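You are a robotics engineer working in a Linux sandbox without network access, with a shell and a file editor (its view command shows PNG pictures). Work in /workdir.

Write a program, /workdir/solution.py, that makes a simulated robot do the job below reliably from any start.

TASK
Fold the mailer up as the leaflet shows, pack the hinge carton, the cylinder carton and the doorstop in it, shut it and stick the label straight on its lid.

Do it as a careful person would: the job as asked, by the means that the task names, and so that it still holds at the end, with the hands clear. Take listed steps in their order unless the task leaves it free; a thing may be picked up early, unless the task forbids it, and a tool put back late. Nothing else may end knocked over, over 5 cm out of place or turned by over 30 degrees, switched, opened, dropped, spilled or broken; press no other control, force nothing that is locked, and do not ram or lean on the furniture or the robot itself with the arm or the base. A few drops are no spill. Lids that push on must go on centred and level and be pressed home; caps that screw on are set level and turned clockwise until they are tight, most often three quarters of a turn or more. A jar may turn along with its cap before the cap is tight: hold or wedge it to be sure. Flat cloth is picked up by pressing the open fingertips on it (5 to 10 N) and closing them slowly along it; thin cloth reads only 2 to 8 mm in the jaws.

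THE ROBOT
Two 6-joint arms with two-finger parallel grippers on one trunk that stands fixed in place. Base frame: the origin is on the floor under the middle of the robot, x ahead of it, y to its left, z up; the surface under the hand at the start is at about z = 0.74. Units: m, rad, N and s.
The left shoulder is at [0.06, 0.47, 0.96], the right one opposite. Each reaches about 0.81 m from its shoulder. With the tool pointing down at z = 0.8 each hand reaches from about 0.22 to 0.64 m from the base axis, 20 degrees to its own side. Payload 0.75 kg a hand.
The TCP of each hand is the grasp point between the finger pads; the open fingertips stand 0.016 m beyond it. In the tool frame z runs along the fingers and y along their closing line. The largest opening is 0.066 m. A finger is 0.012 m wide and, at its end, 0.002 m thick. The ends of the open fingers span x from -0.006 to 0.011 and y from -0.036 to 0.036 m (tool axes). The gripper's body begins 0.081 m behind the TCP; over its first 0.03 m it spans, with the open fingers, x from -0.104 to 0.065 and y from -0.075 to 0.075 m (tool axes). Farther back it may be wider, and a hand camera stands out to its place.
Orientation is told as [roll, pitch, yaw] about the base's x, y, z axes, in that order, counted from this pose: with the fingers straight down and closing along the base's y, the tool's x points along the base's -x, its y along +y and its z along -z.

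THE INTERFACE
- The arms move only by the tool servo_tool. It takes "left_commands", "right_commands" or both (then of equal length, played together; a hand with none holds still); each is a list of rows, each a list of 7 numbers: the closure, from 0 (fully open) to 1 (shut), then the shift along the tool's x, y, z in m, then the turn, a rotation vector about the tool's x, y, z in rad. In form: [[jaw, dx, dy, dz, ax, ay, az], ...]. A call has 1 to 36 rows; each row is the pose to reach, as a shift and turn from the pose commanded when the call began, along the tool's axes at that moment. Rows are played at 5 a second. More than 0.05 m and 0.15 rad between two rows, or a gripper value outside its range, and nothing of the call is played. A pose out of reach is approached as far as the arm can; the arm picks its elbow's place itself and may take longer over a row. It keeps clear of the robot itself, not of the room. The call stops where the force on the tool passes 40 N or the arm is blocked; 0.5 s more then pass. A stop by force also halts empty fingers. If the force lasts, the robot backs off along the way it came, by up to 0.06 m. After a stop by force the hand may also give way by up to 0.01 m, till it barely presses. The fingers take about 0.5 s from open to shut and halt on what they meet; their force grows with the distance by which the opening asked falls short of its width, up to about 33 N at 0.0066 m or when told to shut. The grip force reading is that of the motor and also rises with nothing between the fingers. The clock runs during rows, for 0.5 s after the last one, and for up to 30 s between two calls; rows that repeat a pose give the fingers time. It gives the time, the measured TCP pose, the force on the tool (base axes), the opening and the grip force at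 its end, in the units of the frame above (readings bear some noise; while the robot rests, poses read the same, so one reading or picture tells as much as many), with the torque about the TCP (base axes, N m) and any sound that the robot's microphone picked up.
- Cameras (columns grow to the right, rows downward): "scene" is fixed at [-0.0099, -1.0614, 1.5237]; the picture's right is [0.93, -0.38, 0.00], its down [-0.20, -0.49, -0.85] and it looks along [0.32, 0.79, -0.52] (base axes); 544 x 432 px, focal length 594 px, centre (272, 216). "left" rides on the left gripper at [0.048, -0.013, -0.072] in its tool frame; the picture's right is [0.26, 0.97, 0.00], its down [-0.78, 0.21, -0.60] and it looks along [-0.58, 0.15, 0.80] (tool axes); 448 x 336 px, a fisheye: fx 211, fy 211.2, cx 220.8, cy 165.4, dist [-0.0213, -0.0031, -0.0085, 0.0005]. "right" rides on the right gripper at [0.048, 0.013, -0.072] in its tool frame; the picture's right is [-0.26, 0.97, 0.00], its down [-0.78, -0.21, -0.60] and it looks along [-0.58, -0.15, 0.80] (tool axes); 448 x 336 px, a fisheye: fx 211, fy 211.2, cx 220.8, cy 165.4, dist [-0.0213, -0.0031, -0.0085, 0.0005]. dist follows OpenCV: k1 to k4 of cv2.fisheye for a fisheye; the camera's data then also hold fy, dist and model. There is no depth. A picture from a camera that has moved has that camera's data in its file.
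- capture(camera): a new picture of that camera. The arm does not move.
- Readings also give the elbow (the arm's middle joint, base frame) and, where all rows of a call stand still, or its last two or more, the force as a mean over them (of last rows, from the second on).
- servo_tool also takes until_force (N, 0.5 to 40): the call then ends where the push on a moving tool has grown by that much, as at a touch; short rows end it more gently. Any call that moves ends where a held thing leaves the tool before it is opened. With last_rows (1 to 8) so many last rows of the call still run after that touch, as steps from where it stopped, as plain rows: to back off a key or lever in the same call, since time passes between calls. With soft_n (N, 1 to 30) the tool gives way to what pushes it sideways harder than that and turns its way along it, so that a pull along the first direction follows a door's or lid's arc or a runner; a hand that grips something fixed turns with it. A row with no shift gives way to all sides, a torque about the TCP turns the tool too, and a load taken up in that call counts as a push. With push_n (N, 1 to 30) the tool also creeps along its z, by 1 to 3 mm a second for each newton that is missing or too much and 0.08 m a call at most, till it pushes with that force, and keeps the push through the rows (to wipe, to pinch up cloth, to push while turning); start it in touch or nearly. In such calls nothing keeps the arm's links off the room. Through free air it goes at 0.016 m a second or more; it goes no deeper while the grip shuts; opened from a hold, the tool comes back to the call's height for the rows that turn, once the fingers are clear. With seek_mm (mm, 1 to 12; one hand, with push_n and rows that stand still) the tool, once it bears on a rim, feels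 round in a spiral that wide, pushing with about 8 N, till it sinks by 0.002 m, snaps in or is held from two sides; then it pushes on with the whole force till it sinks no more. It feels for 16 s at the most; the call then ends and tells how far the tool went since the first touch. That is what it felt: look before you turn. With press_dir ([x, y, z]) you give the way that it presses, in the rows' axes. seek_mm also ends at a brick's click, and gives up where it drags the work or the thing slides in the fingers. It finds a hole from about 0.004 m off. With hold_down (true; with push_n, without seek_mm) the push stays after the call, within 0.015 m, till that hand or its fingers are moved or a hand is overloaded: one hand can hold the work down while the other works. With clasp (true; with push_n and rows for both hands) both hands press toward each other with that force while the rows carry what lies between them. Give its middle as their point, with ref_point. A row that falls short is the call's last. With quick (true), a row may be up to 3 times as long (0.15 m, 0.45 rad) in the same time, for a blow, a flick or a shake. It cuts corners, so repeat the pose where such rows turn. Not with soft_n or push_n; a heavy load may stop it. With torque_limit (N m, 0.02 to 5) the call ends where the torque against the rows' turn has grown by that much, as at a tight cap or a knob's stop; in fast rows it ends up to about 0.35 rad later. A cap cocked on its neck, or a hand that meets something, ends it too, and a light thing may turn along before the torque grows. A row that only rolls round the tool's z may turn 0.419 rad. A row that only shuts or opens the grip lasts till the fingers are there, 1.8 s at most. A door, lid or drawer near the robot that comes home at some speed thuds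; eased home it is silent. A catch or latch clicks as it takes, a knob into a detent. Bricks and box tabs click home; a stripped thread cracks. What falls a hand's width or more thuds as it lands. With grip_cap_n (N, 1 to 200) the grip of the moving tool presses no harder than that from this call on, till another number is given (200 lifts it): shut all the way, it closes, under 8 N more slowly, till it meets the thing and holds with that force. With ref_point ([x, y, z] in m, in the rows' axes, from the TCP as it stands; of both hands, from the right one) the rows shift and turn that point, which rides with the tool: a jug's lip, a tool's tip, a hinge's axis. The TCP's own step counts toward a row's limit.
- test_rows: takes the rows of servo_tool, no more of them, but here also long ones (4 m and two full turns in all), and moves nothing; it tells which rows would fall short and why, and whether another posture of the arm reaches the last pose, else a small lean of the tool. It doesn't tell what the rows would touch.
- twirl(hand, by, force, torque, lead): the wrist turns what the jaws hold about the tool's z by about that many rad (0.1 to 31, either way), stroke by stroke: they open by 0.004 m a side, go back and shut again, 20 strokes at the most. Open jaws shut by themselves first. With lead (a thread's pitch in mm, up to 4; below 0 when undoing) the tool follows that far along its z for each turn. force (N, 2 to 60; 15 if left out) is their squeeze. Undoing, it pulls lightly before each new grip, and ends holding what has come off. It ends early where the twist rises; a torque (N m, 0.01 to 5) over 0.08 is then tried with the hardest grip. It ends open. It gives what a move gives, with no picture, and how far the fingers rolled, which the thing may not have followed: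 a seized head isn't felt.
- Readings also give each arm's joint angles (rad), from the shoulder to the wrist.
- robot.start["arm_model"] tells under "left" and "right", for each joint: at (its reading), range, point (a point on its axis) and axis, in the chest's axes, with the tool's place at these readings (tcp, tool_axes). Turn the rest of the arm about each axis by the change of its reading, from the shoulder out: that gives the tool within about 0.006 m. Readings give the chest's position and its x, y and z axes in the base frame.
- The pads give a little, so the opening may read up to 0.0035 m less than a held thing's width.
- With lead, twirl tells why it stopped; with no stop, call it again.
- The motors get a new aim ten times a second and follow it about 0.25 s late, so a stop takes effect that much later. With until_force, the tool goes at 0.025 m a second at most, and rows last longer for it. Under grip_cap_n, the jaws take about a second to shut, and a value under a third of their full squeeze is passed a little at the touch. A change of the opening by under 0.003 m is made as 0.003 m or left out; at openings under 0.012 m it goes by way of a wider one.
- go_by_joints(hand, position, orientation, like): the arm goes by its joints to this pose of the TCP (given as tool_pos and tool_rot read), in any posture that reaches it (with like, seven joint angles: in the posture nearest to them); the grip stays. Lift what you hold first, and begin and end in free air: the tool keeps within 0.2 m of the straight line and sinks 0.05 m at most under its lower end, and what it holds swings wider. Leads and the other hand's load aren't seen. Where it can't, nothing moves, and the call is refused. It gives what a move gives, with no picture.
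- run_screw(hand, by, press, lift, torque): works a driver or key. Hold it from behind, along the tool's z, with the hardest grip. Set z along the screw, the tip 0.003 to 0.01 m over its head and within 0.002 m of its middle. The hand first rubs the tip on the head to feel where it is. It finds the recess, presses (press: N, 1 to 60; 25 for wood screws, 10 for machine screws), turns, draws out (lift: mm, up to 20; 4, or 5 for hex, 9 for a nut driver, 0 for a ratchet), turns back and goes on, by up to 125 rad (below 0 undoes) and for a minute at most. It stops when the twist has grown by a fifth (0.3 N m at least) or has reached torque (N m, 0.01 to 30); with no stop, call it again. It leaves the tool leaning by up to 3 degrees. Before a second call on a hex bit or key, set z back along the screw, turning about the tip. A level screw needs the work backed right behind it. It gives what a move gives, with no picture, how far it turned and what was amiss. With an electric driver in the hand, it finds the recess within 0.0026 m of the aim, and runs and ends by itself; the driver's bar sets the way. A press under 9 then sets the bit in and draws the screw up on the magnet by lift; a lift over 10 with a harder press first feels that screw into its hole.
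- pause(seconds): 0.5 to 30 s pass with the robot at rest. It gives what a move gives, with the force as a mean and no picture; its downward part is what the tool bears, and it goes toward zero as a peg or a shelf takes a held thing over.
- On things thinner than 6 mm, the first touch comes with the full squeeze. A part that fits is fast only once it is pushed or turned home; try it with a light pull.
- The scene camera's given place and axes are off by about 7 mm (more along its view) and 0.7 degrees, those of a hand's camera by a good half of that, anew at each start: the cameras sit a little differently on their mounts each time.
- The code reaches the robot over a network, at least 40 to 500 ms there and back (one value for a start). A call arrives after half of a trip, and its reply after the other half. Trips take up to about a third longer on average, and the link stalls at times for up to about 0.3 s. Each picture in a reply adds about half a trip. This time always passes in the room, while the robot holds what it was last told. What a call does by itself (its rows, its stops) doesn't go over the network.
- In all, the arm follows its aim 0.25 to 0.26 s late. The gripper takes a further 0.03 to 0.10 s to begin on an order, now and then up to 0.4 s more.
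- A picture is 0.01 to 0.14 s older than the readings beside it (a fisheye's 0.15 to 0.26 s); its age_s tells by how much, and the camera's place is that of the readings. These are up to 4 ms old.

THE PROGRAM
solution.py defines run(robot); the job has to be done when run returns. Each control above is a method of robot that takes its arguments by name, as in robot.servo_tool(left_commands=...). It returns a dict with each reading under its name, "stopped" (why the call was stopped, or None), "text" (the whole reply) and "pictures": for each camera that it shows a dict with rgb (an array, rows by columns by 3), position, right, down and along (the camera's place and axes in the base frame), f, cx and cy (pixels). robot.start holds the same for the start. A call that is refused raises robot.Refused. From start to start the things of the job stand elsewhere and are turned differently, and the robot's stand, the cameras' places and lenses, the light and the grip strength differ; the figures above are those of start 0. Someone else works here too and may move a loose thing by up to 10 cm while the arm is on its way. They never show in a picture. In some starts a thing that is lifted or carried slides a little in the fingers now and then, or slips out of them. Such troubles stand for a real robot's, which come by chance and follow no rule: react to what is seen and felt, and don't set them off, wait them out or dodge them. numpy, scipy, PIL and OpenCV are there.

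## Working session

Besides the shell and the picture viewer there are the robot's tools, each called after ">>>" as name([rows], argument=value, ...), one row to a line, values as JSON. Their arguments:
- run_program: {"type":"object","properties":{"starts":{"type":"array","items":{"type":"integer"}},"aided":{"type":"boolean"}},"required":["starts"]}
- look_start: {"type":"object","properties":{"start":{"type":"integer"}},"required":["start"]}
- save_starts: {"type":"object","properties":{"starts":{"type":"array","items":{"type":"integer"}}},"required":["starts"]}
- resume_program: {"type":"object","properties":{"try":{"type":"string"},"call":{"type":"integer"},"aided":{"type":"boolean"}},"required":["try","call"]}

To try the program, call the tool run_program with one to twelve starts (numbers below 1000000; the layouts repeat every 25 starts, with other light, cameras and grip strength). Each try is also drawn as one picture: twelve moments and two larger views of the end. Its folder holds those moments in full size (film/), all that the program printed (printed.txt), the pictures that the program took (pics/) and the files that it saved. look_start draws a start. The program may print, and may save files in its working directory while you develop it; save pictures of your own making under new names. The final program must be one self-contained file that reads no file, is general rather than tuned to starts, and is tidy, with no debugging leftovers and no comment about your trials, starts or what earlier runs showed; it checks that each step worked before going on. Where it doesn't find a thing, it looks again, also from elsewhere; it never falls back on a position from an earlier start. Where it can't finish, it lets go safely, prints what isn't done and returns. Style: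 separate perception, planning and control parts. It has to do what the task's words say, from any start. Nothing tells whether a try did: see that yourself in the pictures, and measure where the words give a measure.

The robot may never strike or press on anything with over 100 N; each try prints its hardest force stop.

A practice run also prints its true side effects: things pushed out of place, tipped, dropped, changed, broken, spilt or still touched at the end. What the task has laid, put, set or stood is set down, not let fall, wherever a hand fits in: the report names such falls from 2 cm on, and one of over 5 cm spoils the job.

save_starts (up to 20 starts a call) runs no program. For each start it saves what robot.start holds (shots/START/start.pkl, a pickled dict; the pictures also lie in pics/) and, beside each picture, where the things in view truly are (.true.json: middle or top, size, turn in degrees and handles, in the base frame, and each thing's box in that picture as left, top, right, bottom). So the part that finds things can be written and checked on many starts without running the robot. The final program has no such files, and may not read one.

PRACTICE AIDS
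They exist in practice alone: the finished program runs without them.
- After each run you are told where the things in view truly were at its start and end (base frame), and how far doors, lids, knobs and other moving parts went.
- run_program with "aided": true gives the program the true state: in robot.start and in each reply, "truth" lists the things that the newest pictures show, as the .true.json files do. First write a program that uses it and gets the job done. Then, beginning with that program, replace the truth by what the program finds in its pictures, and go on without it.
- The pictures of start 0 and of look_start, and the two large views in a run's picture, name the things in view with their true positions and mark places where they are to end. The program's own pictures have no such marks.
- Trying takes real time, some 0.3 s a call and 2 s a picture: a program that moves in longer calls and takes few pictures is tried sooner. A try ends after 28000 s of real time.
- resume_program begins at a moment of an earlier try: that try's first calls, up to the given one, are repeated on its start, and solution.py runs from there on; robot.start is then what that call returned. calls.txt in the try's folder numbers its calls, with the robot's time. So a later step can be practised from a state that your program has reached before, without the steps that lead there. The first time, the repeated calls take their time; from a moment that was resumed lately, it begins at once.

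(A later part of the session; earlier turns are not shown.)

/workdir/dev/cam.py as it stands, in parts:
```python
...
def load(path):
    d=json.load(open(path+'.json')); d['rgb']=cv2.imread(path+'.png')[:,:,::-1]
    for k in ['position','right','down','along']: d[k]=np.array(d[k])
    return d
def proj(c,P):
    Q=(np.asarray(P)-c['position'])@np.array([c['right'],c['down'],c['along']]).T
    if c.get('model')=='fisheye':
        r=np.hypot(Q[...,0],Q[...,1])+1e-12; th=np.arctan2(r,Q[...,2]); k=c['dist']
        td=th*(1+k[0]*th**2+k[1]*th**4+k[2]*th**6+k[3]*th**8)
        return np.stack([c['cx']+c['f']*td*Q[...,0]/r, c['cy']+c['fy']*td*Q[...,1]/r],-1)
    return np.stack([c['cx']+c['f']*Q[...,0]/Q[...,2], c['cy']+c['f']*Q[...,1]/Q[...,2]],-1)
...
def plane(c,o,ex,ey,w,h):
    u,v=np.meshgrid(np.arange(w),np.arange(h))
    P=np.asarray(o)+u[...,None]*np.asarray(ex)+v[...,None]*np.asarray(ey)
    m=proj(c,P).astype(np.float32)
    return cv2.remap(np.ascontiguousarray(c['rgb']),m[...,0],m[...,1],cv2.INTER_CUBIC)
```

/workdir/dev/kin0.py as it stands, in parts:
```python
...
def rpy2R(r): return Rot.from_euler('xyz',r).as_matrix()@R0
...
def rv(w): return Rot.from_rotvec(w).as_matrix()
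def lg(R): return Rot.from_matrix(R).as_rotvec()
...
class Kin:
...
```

View /workdir/tmp/a.png

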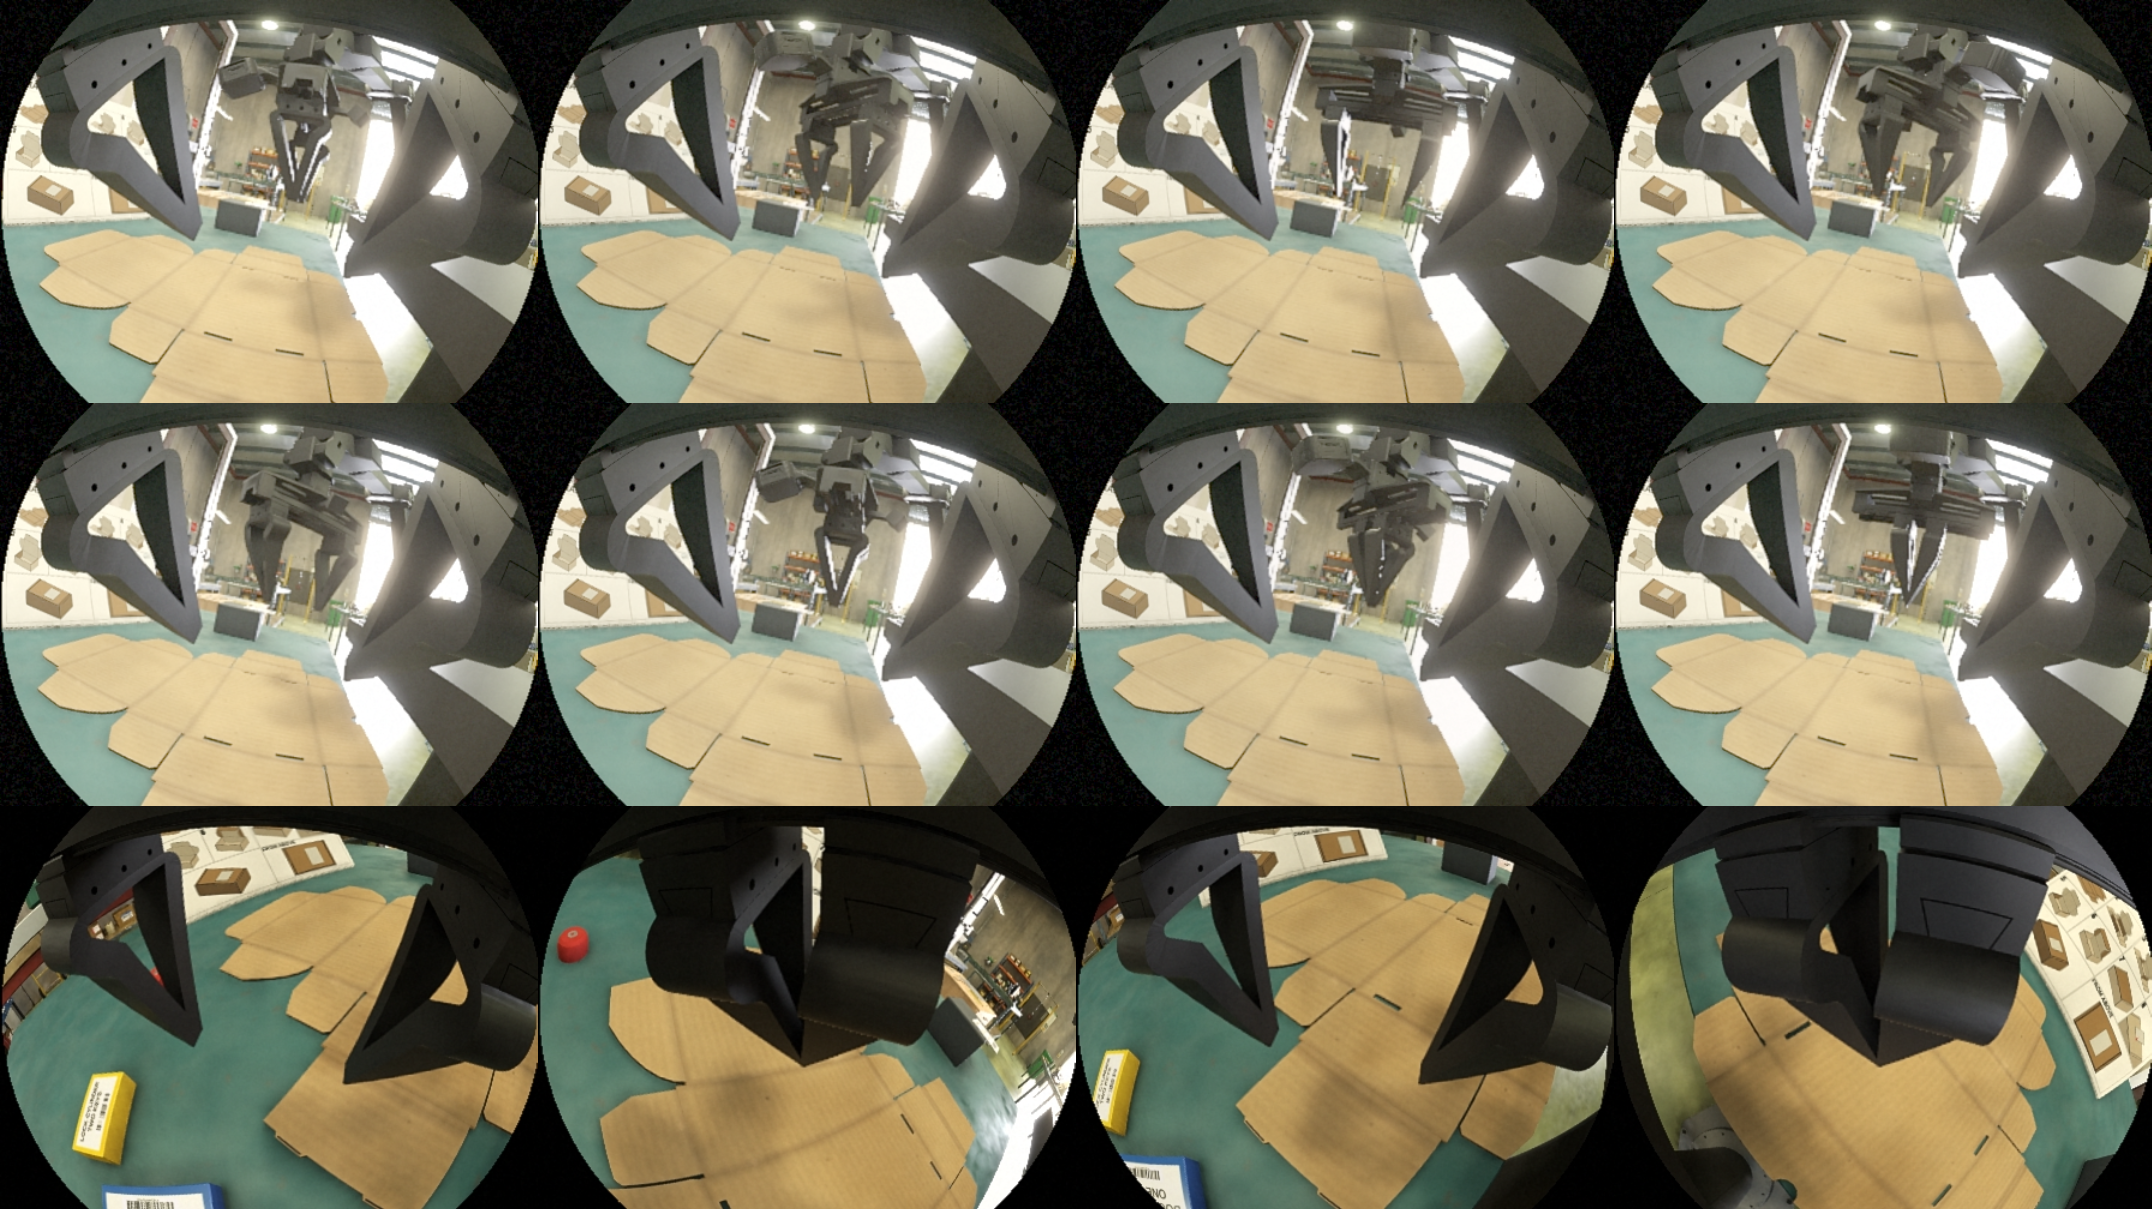

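```bash
cd /workdir; cat > dev/mosaic.py <<'E'
import sys; sys.path.insert(0,'dev')
from cam import *; from kin0 import *
L=pickle.load(open('runs/005_start21/log.pkl','rb'))
C=[r['pictures'][a] for k,a,r in L if k=='cap']
a=np.radians(5); c0=np.array([.353,-.014,.743]); ex=np.array([np.cos(a),np.sin(a),0]); ey=np.array([-np.sin(a),np.cos(a),0])
ims=[plane(C[i],c0+ex*.33+ey*.27,-ey*.0005,-ex*.0005,1080,960)[:,:,::-1] for i in (0,27)]
cv2.imwrite('tmp/a.png',np.hstack(ims))
E
python3 dev/mosaic.py
```

```text
(no output)
```

View /workdir/tmp/a.png

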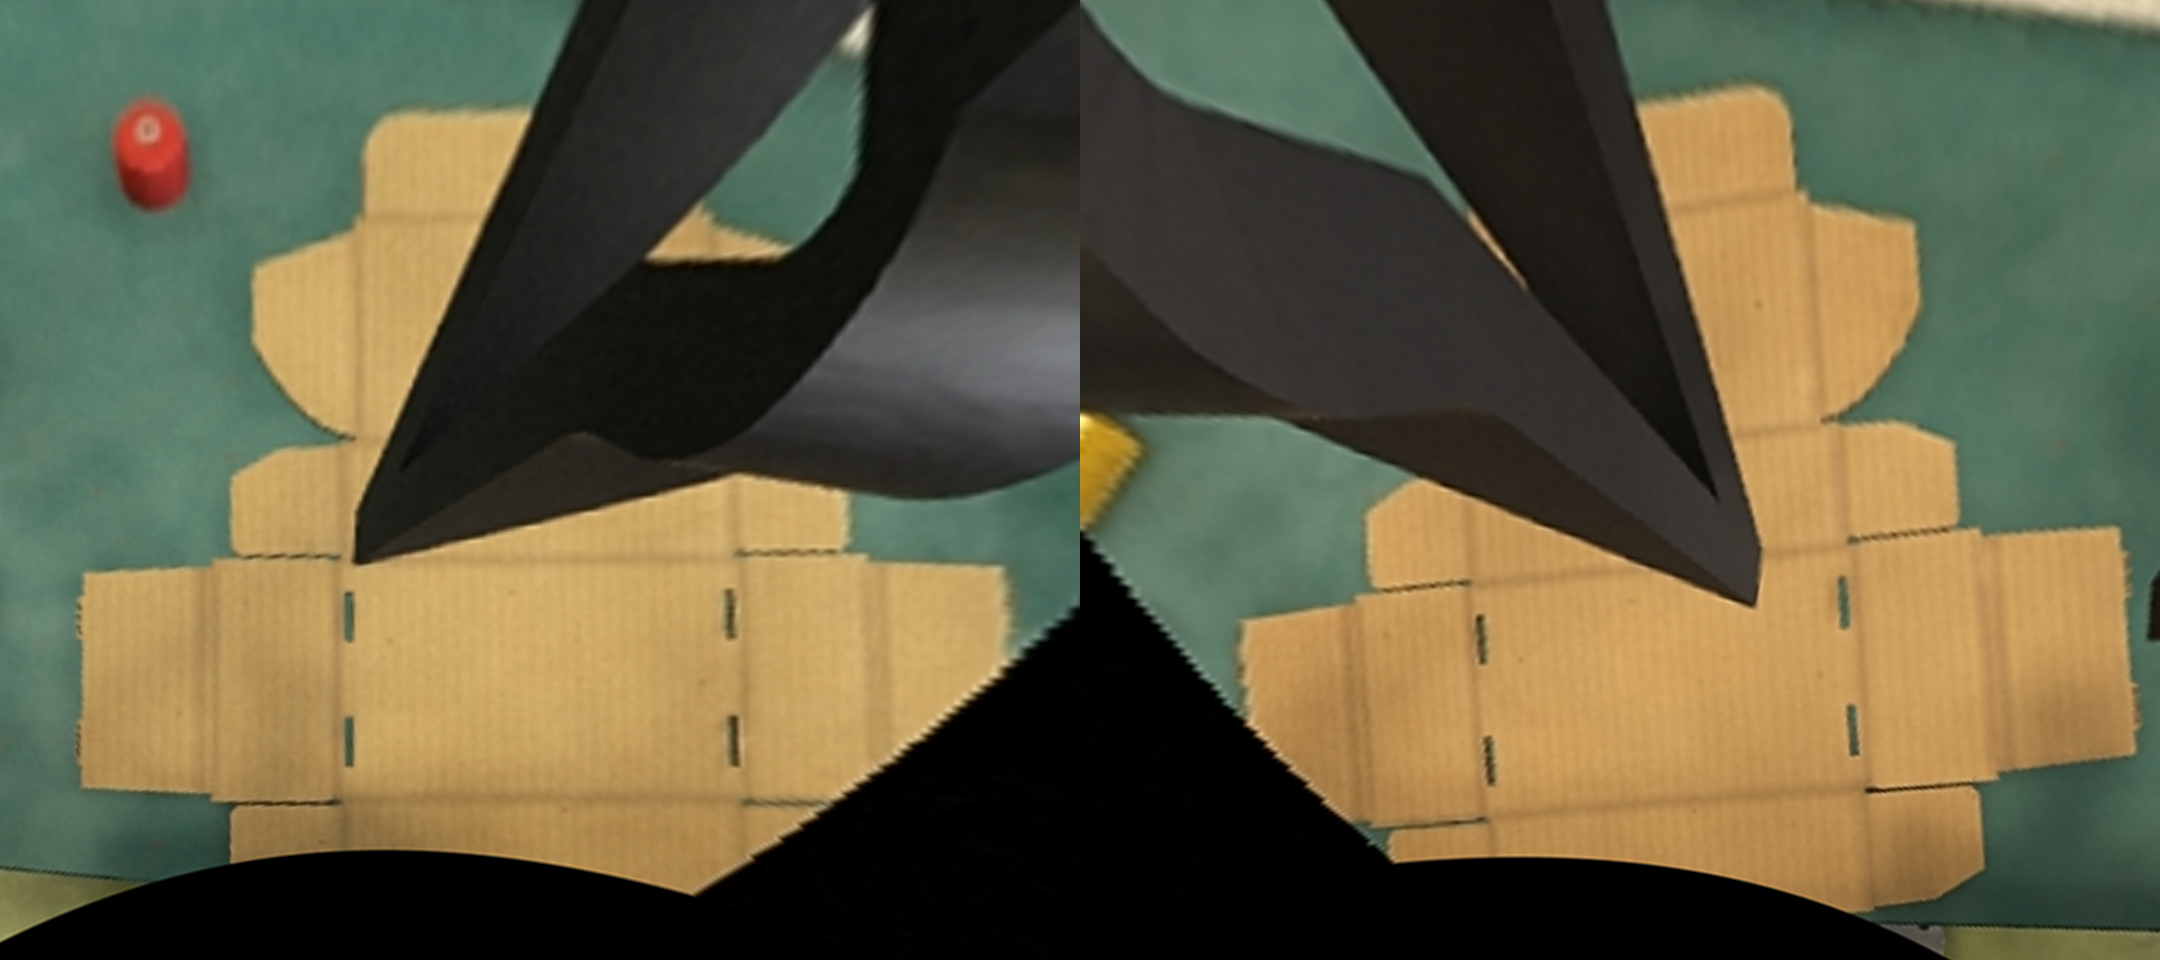

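```bash
cd /workdir; cat > dev/flatfit.py <<'E'
import sys; sys.path.insert(0,'dev')
from cam import *; from kin0 import *
from scipy.ndimage import map_coordinates, gaussian_filter
HALF=np.array([(-124.5,10),(-124.5,100),(-123,100),(-120,132),(-107,155),(-68,155),(-63,151),(-61.5,151),(-61.5,166.4),(-58,166.4),(-58,173.3),(-55,235),(55,235),(58,173.3),(58,166.4),(61.5,166.4),(61.5,151),(63,151),(68,155),(107,155),(120,132),(123,100),(125,92),(131,108),(145,123),(162,134),(178,140),(215,140),(238,92),(244,92),(244,87),(282,86),(294,80),(299,68)])
if os.path.exists('dev/half.npy'): HALF=np.load('dev/half.npy')
OUT=np.vstack([HALF,HALF[::-1]*[1,-1]])/1000
def samples(poly,step=.004):
    P=[];N=[]
    for a,b in zip(poly[:-1],poly[1:]):
        l=np.linalg.norm(b-a)
        if l<.008: continue
        n=max(1,int(l/step)); t=(np.arange(n)+.5)/n; d=(b-a)/l
        P+=list(a+t[:,None]*(b-a)); N+=[[-d[1],d[0]]]*n
    return np.array(P),np.array(N)
SP,SN=samples(OUT)
def moved(c,x):
    d=dict(c); R=rv(x[3:]); d['position']=c['position']+x[:3]
    for k in('right','down','along'): d[k]=R@c[k]
    return d
def fit(c,c0,a):
    im=c['rgb'].astype(float); s=im.sum(2)+30
    ch=gaussian_filter((im[...,0]-im[...,1]),.6); nch=gaussian_filter((im[...,0]-im[...,1])/s,.6)
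    dark=cv2.dilate(((im.max(2)-im.min(2)<22)|(im.max(2)<45)).astype(np.uint8),np.ones((1,1)))
    dark=cv2.dilate(cv2.morphologyEx(dark,cv2.MORPH_OPEN,np.ones((3,3))),np.ones((5,5))).astype(float)
    R=rv([0,0,a]); x=np.zeros(6)
    N=np.c_[SN,np.zeros(len(SN))]@R.T; P0=np.c_[SP,np.zeros(len(SP))]@R.T+c0
    face=((c['position']-P0)*N).sum(1)>0
    P=P0+np.where(face,-.0013,.0013)[:,None]*[0,0,1]; T=np.cross([0,0,1],N)
    for rad in (30,24,16,10,6,4,3,3):
        d=moved(c,x); u=proj(d,P); t=proj(d,P+T*1e-4)-u; t/=np.linalg.norm(t,axis=1,keepdims=True); n=np.c_[-t[:,1],t[:,0]]
        n*=np.sign(((proj(d,P+N*1e-4)-u)*n).sum(1))[:,None]
        o=np.arange(-rad,rad+.01,.5); g=u[:,None]+o[None,:,None]*n[:,None]
        pr=map_coordinates(ch,[g[...,1],g[...,0]],order=1); pn=map_coordinates(nch,[g[...,1],g[...,0]],order=1); dk=map_coordinates(dark,[g[...,1],g[...,0]],order=1,cval=1)
        gr=(pr[:,:-2]-pr[:,2:]); gr[dk[:,1:-1]>0]=0
        k=np.argmax(gr,1); i=np.arange(len(k)); ok=(gr[i,k]>8)&(k>0)&(k<gr.shape[1]-1); k=np.clip(k,1,gr.shape[1]-2)
        ok&=(gr[i,k-1]>0)&(gr[i,k+1]>0)&(pn[i,np.minimum(k+6,len(o)-1)]<-.01)
        e=o[k+1]+.5*.5*(gr[i,k-1]-gr[i,k+1])/(gr[i,k-1]-2*gr[i,k]+gr[i,k+1]-1e-9)
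        Jm=np.stack([((proj(moved(c,x+np.eye(6)[j]*1e-5),P)-u)*n).sum(1)/1e-5 for j in range(6)],1)
        W=np.diag(1/np.array([.01]*3+[.07]*3)**2); dx=np.zeros(6); sc=max(rad/4,.5)
        for _ in range(8):
            r=e-Jm@dx; w=ok/(1+(r/sc)**2)**2/sc**2
            H=Jm.T@(Jm*w[:,None])+W; dx=np.linalg.solve(H,Jm.T@(w*e)-W@x)
        x=x+dx
    good=ok&(np.abs(r)<1.5)
    return x,good.sum(),ok.sum(),np.sqrt(np.mean(r[good]**2)),H,dark
if __name__=='__main__':
  for run,c0,a in (('005_start21',[.353,-.014,.7413],np.radians(5)),('005_start0',[.322,-.031,.7413],np.radians(-5.3))):
    L=pickle.load(open(f'runs/{run}/log.pkl','rb')); c0=np.array(c0); res=[]
    acc=0;ws=0
    ex=np.array([np.cos(a),np.sin(a),0]); ey=np.array([-np.sin(a),np.cos(a),0])
    for i,(k,h,r) in enumerate(L):
        if k!='cap' or i>116: continue
        c=r['pictures'][h]; x,g,n,rms,H,dark=fit(c,c0,a)
        res.append((h,L[i-1],c,x,g,n,H))
        if i%5==0: print(h,np.round(x[:3]*1e3,1),np.round(np.degrees(x[3:]),1),g,n,round(rms,2))
        if g>.85*n and g>60:
            d=moved(c,x); o=c0+[0,0,.0013]+ex*.31+ey*.25; st=.00025
            im=plane(d,o,-ey*st,-ex*st,2000,1800).astype(float)
            d['rgb']=((1-dark)*255).astype(np.uint8); m=plane(d,o,-ey*st,-ex*st,2000,1800)>250
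            u,v=np.meshgrid(np.arange(2000),np.arange(1800)); D=np.linalg.norm(o-u[...,None]*ey*st-v[...,None]*ex*st-d['position'],axis=2)
            w=m*((d['position'][2]-.742)/D**2)**5; acc=acc+im*w[...,None]; ws=ws+w
    pickle.dump(res,open(f'tmp/fit_{run}.pkl','wb'))
    if run=='005_start21': cv2.imwrite('tmp/mosaic.png',(acc/(ws[...,None]+1e-9))[:,:,::-1].astype(np.uint8))
E
python3 dev/flatfit.py; cat > tmp/show.py <<'E'
import sys; sys.path.insert(0,'dev')
from flatfit import *
im=cv2.imread('tmp/mosaic.png')
f=lambda p:np.c_[(.25-p[:,1])/.00025,(.31-p[:,0])/.00025]
for p in f(OUT): cv2.circle(im,(int(p[0]),int(p[1])),3,(0,0,255),-1)
cv2.imwrite('tmp/a.png',im)
E
python3 tmp/show.py
```

```text
left [-2.4 -5.3  6.6] [ 0.6 -1.  -0.7] 204 205 0.47
left [-4.9  0.6  6.7] [-0.4 -1.6 -0.8] 125 133 0.5
left [-5.2  5.   6.8] [-0.8 -1.1 -1.7] 169 178 0.4
left [-0.1  0.4  4.4] [ 0.8 -1.3 -0.2] 128 134 0.49
left [-4.  -2.5 10.7] [ 1.6 -0.3 -0.4] 173 174 0.41
left [ -0.7 -11.2   5.8] [ 2.5 -1.5  0.5] 117 121 0.6
right [-1.7  7.3  3.6] [ 3.4 -0.3 -5.8] 207 208 0.32
right [ 2.6 -2.4  5.4] [ 4.6  3.5 -2.7] 83 84 0.3
right [1.7 4.1 3.5] [ 3.3  2.  -4.4] 139 158 0.35
right [ -5.3  -0.1 -12.6] [ 4.4  0.8 -3. ] 75 77 0.35
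right [4.1 2.3 3.9] [ 3.5 -0.1 -5. ] 51 56 0.36
left [ -3.  -12.1  -0.1] [ 0.9 -2.2  0.5] 168 170 0.45
left [-2.4 -7.7  0.1] [-0.2 -2.3  1.1] 133 141 0.55
left [-5.1 -7.4  0. ] [-1.6 -2.2 -0. ] 147 162 0.39
left [-2.4 -5.9 -3.7] [ 1.3 -1.8  1. ] 114 119 0.44
left [-4.4 -9.2  2.1] [ 1.3 -0.8  0.6] 222 228 0.45
left [ -3.1 -12.4  -0.7] [ 2.9 -2.7  2. ] 95 103 0.5
right [-6.1 -1.3  8.2] [ 1.9  1.8 -4. ] 159 163 0.38
right [ 0.  -7.9  7.7] [ 2.2  2.5 -3.1] 137 140 0.51
right [ 0.2 -4.7  9.7] [ 1.6  1.4 -3.3] 145 148 0.52
right [-1.6 -1.   9.7] [ 0.8  1.8 -4.2] 97 102 0.51
right [ 3.8  5.1 11.6] [ 0.8  1.3 -4. ] 83 97 0.51
```

View /workdir/tmp/a.png

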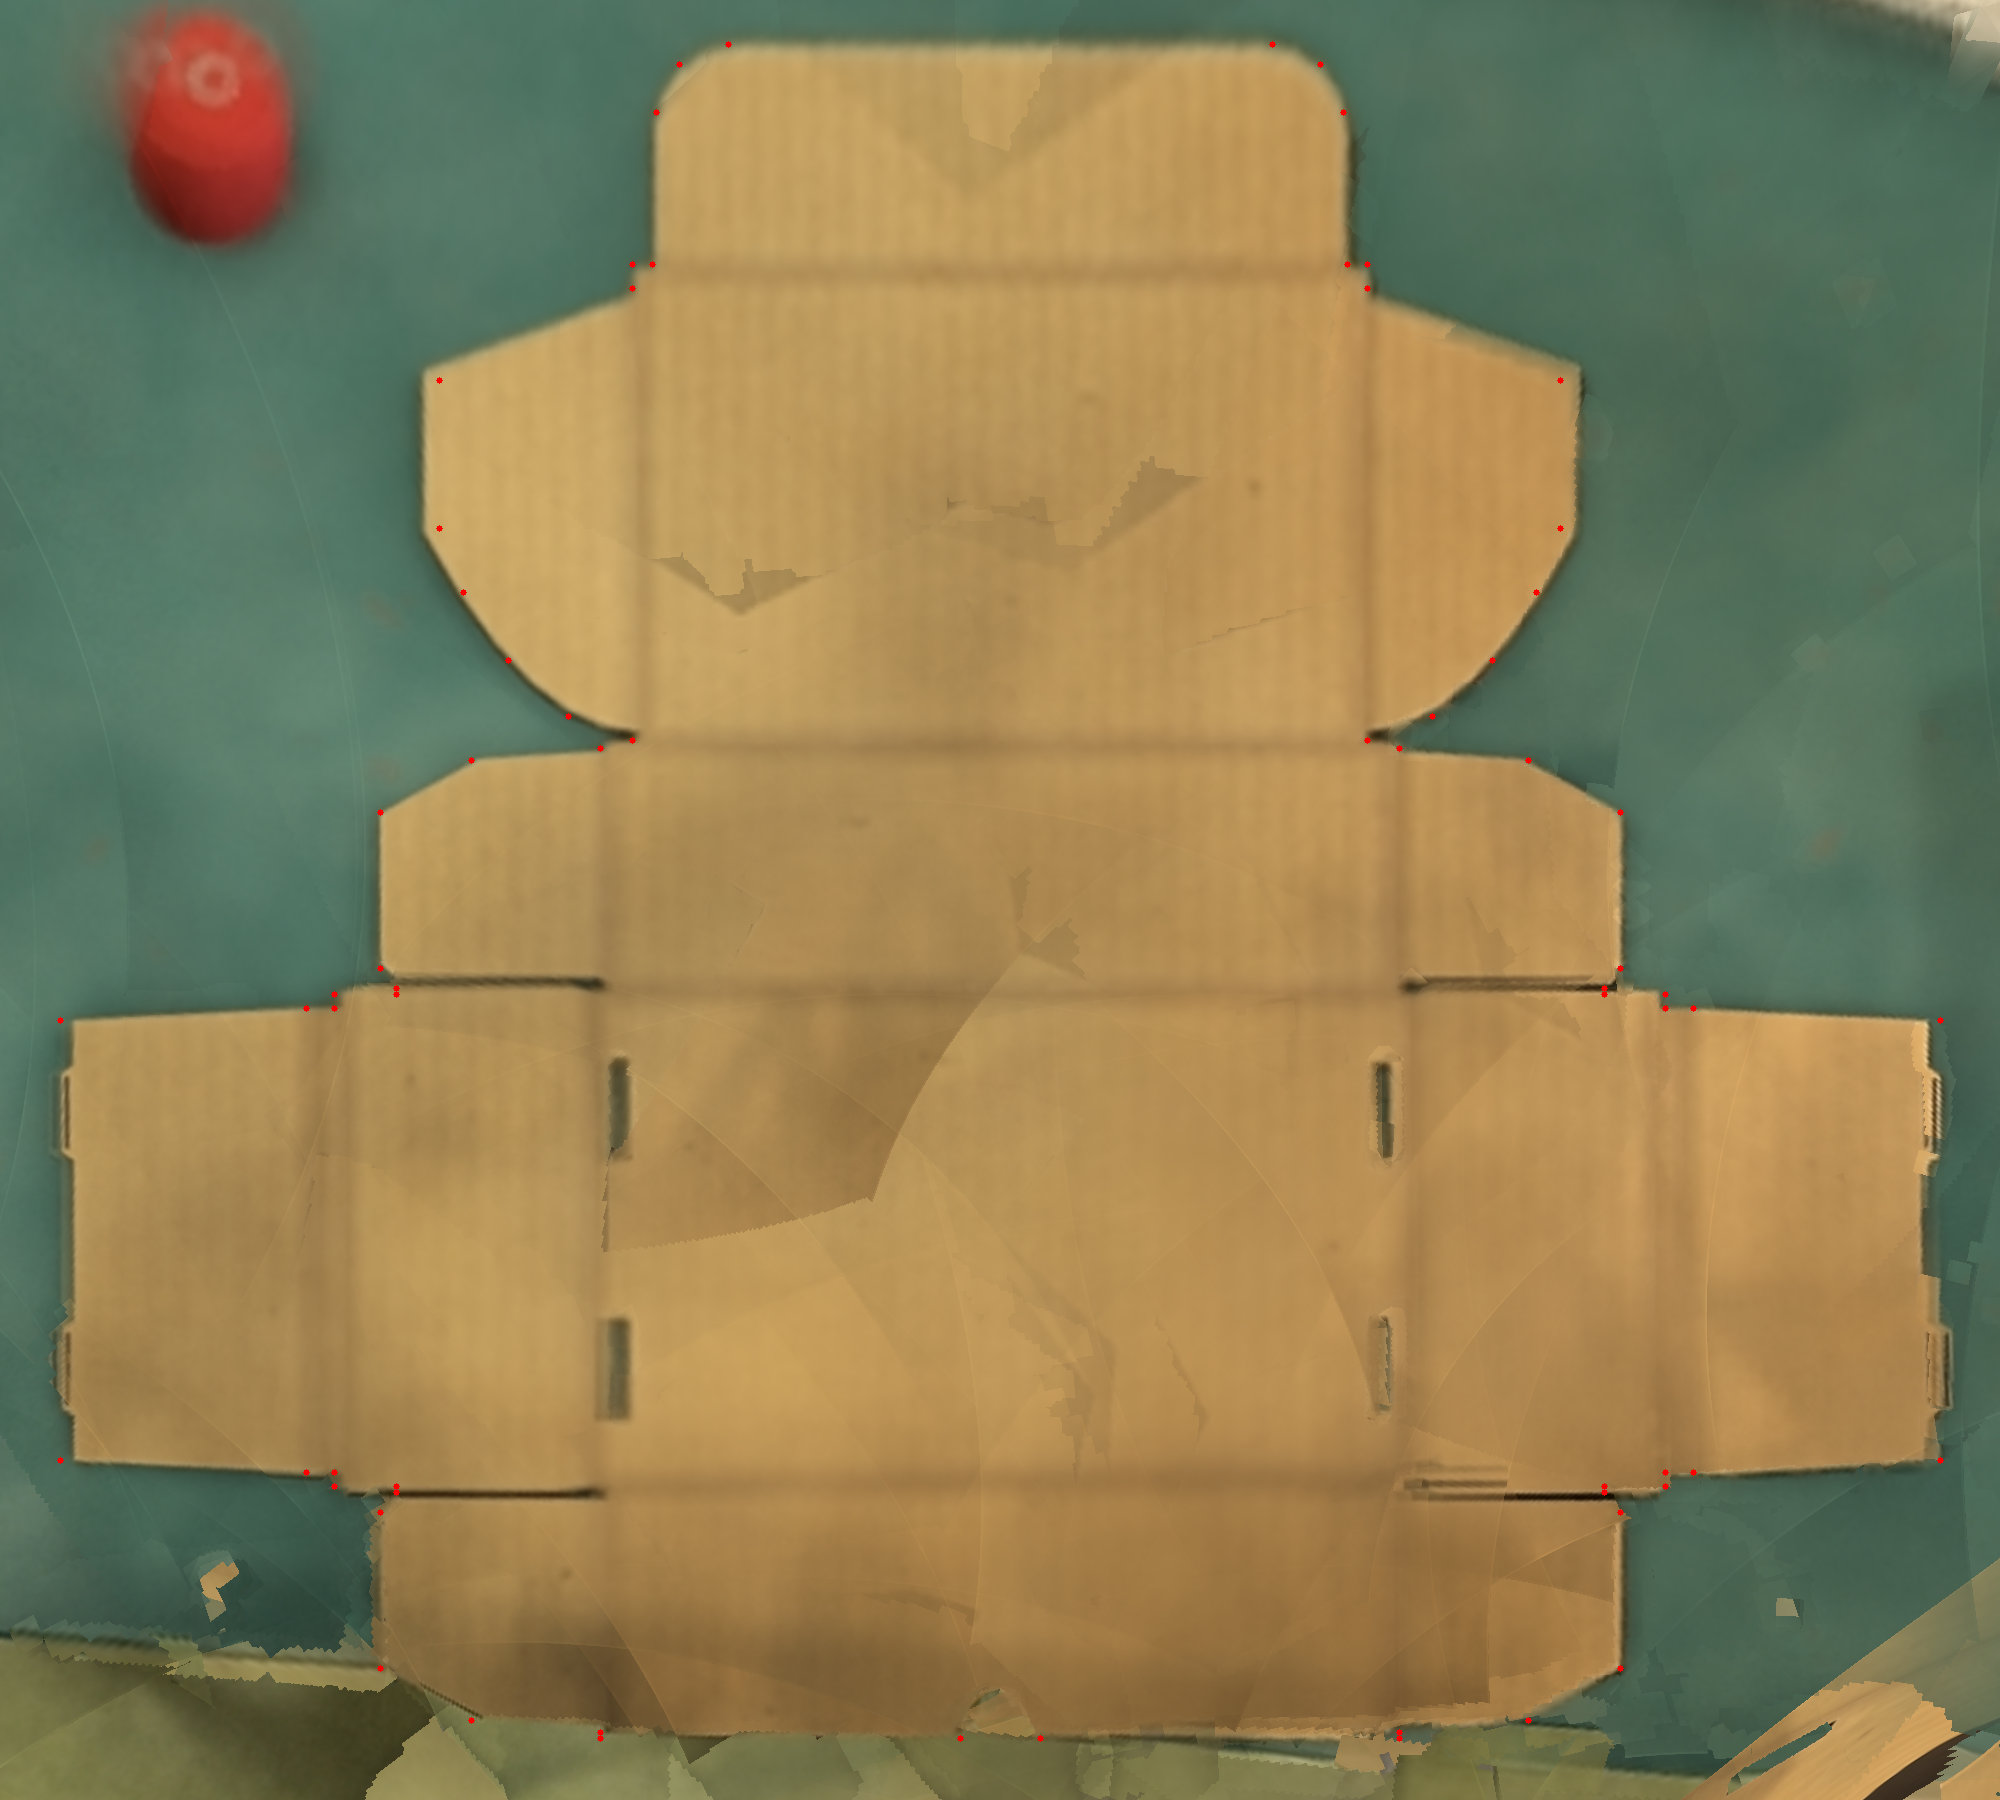

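```bash
cd /workdir; python3 -c "
import numpy as np
np.save('dev/half.npy',np.array([(-124.5,12),(-124.5,100),(-122.8,100),(-120.5,132.6),(-107.4,155.4),(-68.5,155.4),(-65,152),(-62.8,152),(-62.8,165),(-58.3,165),(-58.3,173.3),(-55.3,232.6),(-44,232.6),(-42.5,235.5),(-35,235.5),(-28,235.5),(-20.5,235.5),(-19,232.6),(19,232.6),(20.5,235.5),(28,235.5),(35,235.5),(42.5,235.5),(44,232.6),(55.3,232.6),(58.3,173.3),(58.3,165),(62.8,165),(62.8,152),(65,152),(68.5,155.4),(107.4,155.4),(120.5,132.6),(122.8,100),(124.7,100),(124.7,92),(127,92),(128,100),(131.5,108.5),(137.5,116.5),(145.5,123.7),(162.6,136.3),(177.5,145),(218.5,145),(237,92),(244.3,92),(244.3,87),(278,87),(289,84),(297,76),(300,65)]))
"; python3 dev/flatfit.py >/dev/null; cat > dev/errfit.py <<'E'
import sys; sys.path.insert(0,'dev')
from flatfit import *
np.set_printoptions(precision=2,suppress=True,linewidth=170)
M=[(1,[.15,0,0]),]
def grav(K,q):
    # joint torques of unit masses at elbow, wrist, tcp
    p,R,Jm=K.fk(q,True); w=p-R[:,2]*.2
    A=Jm[3:].T; lin=Jm[:3].T
    tt=lin[:,2]; tw=(lin+np.cross(A,w-p))[:,2]
    return tt,tw
for run in ('005_start21','005_start0'):
    res=pickle.load(open(f'tmp/fit_{run}.pkl','rb')); st=pickle.load(open(f'runs/{run}/log.pkl','rb'))[0][2]
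    for h in ('left','right'):
        K=Kin(st['arm_model'][h]); D=[r for r in res if r[0]==h and r[4]>.85*r[5] and r[4]>90]
        fk=[];rows={k:[] for k in 'bmgt'};Y=[];Ws=[];S=[];E=[]
        for _,(k,arg,rep),c,x,g,n,H in D:
            q=np.array(rep[h+'_joint angles'])[J]; p,R,Jm=K.fk(q,True)
            fk.append(np.r_[(p-rep[h+'_tool_pos'])*1e3,np.degrees(lg(R@rpy2R(rep[h+'_tool_rot']).T))])
            r=c['position']-p; X=np.eye(6); X[:3,3:]=-np.array([[0,-r[2],r[1]],[r[2],0,-r[0]],[-r[1],r[0],0]])
            Jc=X@Jm; tt,tw=grav(K,q); tg=.55*tt+.45*tw
            tau=Jm.T@np.r_[rep[h+'_force'],rep[h+'_wrist_torque']]
            rows['b'].append(Jc); rows['m'].append(np.kron(np.eye(2),R)); rows['g'].append(np.c_[Jc[:,1:5]*tg[1:5],Jc[:,3:5]*np.tanh(tg[3:5]/.005)]); rows['t'].append(Jc*np.tanh(tau/np.array([.5,.5,.5,.1,.1,.03])))
            # error at the TCP
            Y.append(x); Xi=np.linalg.inv(X); E.append(Xi)
            Ws.append(np.linalg.cholesky(np.linalg.inv(np.linalg.inv(H)+np.diag(np.array([.0007]*3+[.003]*3)**2))).T)
        print(run,h,len(D),'fk rms',np.sqrt(np.mean(np.array(fk)**2,0)))
        sc=np.array([1e3]*3+[57.3]*3)
        print('  raw tcp err mean',np.mean([e@y for e,y in zip(E,Y)],0)*sc,'sd',np.std([e@y for e,y in zip(E,Y)],0)*sc)
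        for use in ('b','bm','bmg','bmgt'):
            A=[np.hstack([rows[u][i] for u in use]) for i in range(len(D))]
            pr=np.concatenate([{'b':[.04]*6,'m':[.003]*3+[.007]*3,'g':[.1]*4+[.01]*2,'t':[.01]*6}[u] for u in use])
            th=np.linalg.lstsq(np.vstack([w@a for w,a in zip(Ws,A)]+[np.diag(1/pr)]),np.concatenate([w@y for w,y in zip(Ws,Y)]+[0*pr]),rcond=None)[0]
            r=np.array([e@(y-a@th) for e,y,a in zip(E,Y,A)])
            print('  ',use,'res',np.sqrt((r**2).mean(0))*sc)
            if use in('bm','bmgt'): print('       b',np.degrees(th[:6]),'m',th[6:12]*sc,'\n       g,t',np.degrees(th[12:]))
E
python3 dev/errfit.py
```

```text
005_start21 left 28 fk rms [0.34 0.25 0.37 0.06 0.05 0.06]
  raw tcp err mean [-2.14 -1.01  5.85  0.81 -0.98 -0.52] sd [2.55 2.93 2.04 0.65 0.61 0.49]
   b res [1.88 2.89 1.64 0.39 0.41 0.3 ]
   bm res [0.97 1.73 0.86 0.22 0.24 0.28]
       b [ 0.71  0.41 -0.27 -2.22 -0.21  1.48] m [-0.12 -0.84 -8.47  0.17  0.08 -0.03] 
       g,t []
   bmg res [0.96 1.75 0.86 0.22 0.24 0.27]
   bmgt res [0.96 1.71 0.81 0.23 0.24 0.28]
       b [ 0.7   0.66 -0.22 -2.19 -0.19  1.45] m [-0.02 -0.78 -8.77  0.17  0.04 -0.03] 
       g,t [ 0.36  0.42  2.09 -1.88 -0.04  0.03  0.04 -0.02  0.03  0.04 -0.07 -0.02]
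005_start21 right 21 fk rms [0.33 0.27 0.31 0.05 0.06 0.05]
  raw tcp err mean [-1.54  5.02  0.83  3.76  1.15 -4.25] sd [4.45 4.27 3.74 0.69 1.08 1.  ]
   b res [2.11 3.26 1.69 0.33 0.4  0.26]
   bm res [1.01 2.32 1.29 0.35 0.3  0.28]
       b [-0.45 -0.35  0.8   3.   -2.55  2.68] m [-2.86  0.52 -1.63  0.22 -0.42  0.03] 
       g,t []
   bmg res [0.94 2.17 1.25 0.33 0.26 0.26]
   bmgt res [0.98 2.18 1.22 0.32 0.25 0.26]
       b [-0.43 -0.44  0.1   2.93 -2.57  2.73] m [-3.13  0.28 -1.41  0.18 -0.4   0.04] 
       g,t [-0.   -3.37 -2.33  4.47  0.03  0.11  0.01 -0.06  0.04 -0.03 -0.06  0.02]
005_start0 left 27 fk rms [0.22 0.24 0.27 0.06 0.05 0.06]
  raw tcp err mean [-2.09 -5.91  0.44  0.87 -1.27  0.73] sd [2.93 2.76 2.48 1.02 0.95 0.64]
   b res [1.7  1.83 0.94 0.25 0.38 0.26]
   bm res [1.36 1.43 0.8  0.18 0.37 0.23]
       b [ 1.31  0.37 -0.36 -2.86 -0.19  3.6 ] m [-2.56 -0.57 -1.36 -0.23  0.08 -0.1 ] 
       g,t []
   bmg res [1.39 1.31 0.77 0.2  0.37 0.23]
   bmgt res [1.39 1.3  0.73 0.21 0.37 0.23]
       b [ 1.31  0.35 -0.78 -2.85 -0.23  3.59] m [-2.67 -0.64 -1.01 -0.22  0.09 -0.1 ] 
       g,t [ 0.14 -1.86  2.83  0.38 -0.11 -0.03  0.   -0.02  0.03  0.01 -0.04  0.01]
005_start0 right 27 fk rms [0.28 0.22 0.29 0.05 0.05 0.07]
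  raw tcp err mean [-2.44 -3.25  8.54  1.73  1.48 -3.74] sd [1.95 3.61 1.76 0.59 0.43 0.47]
   b res [2.42 3.53 1.98 0.35 0.4  0.28]
   bm res [0.51 1.46 0.86 0.19 0.17 0.24]
       b [-0.62  0.2  -0.48  1.89  0.46  2.26] m [ 3.51  1.25 -9.66 -0.12 -0.5   0.07] 
       g,t []
   bmg res [0.48 1.26 0.81 0.22 0.14 0.24]
   bmgt res [0.5  1.23 0.83 0.22 0.13 0.23]
       b [-0.65  0.66 -1.03  1.92  0.39  2.19] m [ 3.61  1.38 -9.51 -0.14 -0.51  0.06] 
       g,t [ 1.07 -2.1  -2.55  1.11  0.06 -0.14  0.02  0.02  0.02  0.04  0.01 -0.03]
```

```bash
cd /workdir; cat > tmp/fing.py <<'E'
import sys; sys.path.insert(0,'dev')
from flatfit import *
out=[]
for run in ('005_start21','005_start0'):
  L=pickle.load(open(f'runs/{run}/log.pkl','rb'))
  row=[]
  for h in ('left','right'):
    for jaw in (0,1):
        ims=[];
        for i,(k,a,r) in enumerate(L):
            if k=='cap' and a==h and L[i-1][1][3]==jaw and i<116: ims.append(r['pictures'][h]['rgb']); c=r['pictures'][h]; rep=L[i-1][2]
        im=np.percentile(ims,80,axis=0); im=(255*(im/255)**.6).astype(np.uint8)
        R=rpy2R(rep[h+'_tool_rot']); p=np.array(rep[h+'_tool_pos']); o=rep[h+'_opening']
        if run=='005_start21': print(h,o,R.T@(c['position']-p),[np.round(R.T@c[k],4) for k in('right','down','along')])
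        S=2.4; x0,y0=112,70
        im=cv2.resize(im[y0:y0+150,x0:x0+224],None,fx=S,fy=S,interpolation=cv2.INTER_CUBIC)[:,:,::-1].copy()
        for sx in(-.006,.006):
            for sy in (-1,1):
                u=(proj(c,p+R@[sx,sy*o/2,.016])-[x0,y0]+.5)*S-.5; cv2.circle(im,(int(u[0]),int(u[1])),3,(0,0,255),-1)
        row.append(im)
  out.append(np.hstack(row))
cv2.imwrite('tmp/a.png',np.vstack(out))
E
python3 tmp/fing.py
```

```text
left 0.0659 [ 0.0489169  -0.01305967 -0.07218568] [array([ 2.562e-01,  9.666e-01, -6.000e-04]), array([-0.7758,  0.2052, -0.5967]), array([-0.5766,  0.1533,  0.8026])]
left 0.0 [ 0.04839584 -0.01218146 -0.07205411] [array([2.569e-01, 9.664e-01, 5.000e-04]), array([-0.7754,  0.2065, -0.5968]), array([-0.5769,  0.1529,  0.8024])]
right 0.0659 [ 0.04860449  0.01189033 -0.0721157 ] [array([-0.2554,  0.9669, -0.0021]), array([-0.7756, -0.2062, -0.5965]), array([-0.5773, -0.1508,  0.8026])]
right 0.0 [ 0.0486609   0.01207308 -0.07225045] [array([-2.548e-01,  9.670e-01, -7.000e-04]), array([-0.7752, -0.2047, -0.5976]), array([-0.578 , -0.1516,  0.8019])]
```

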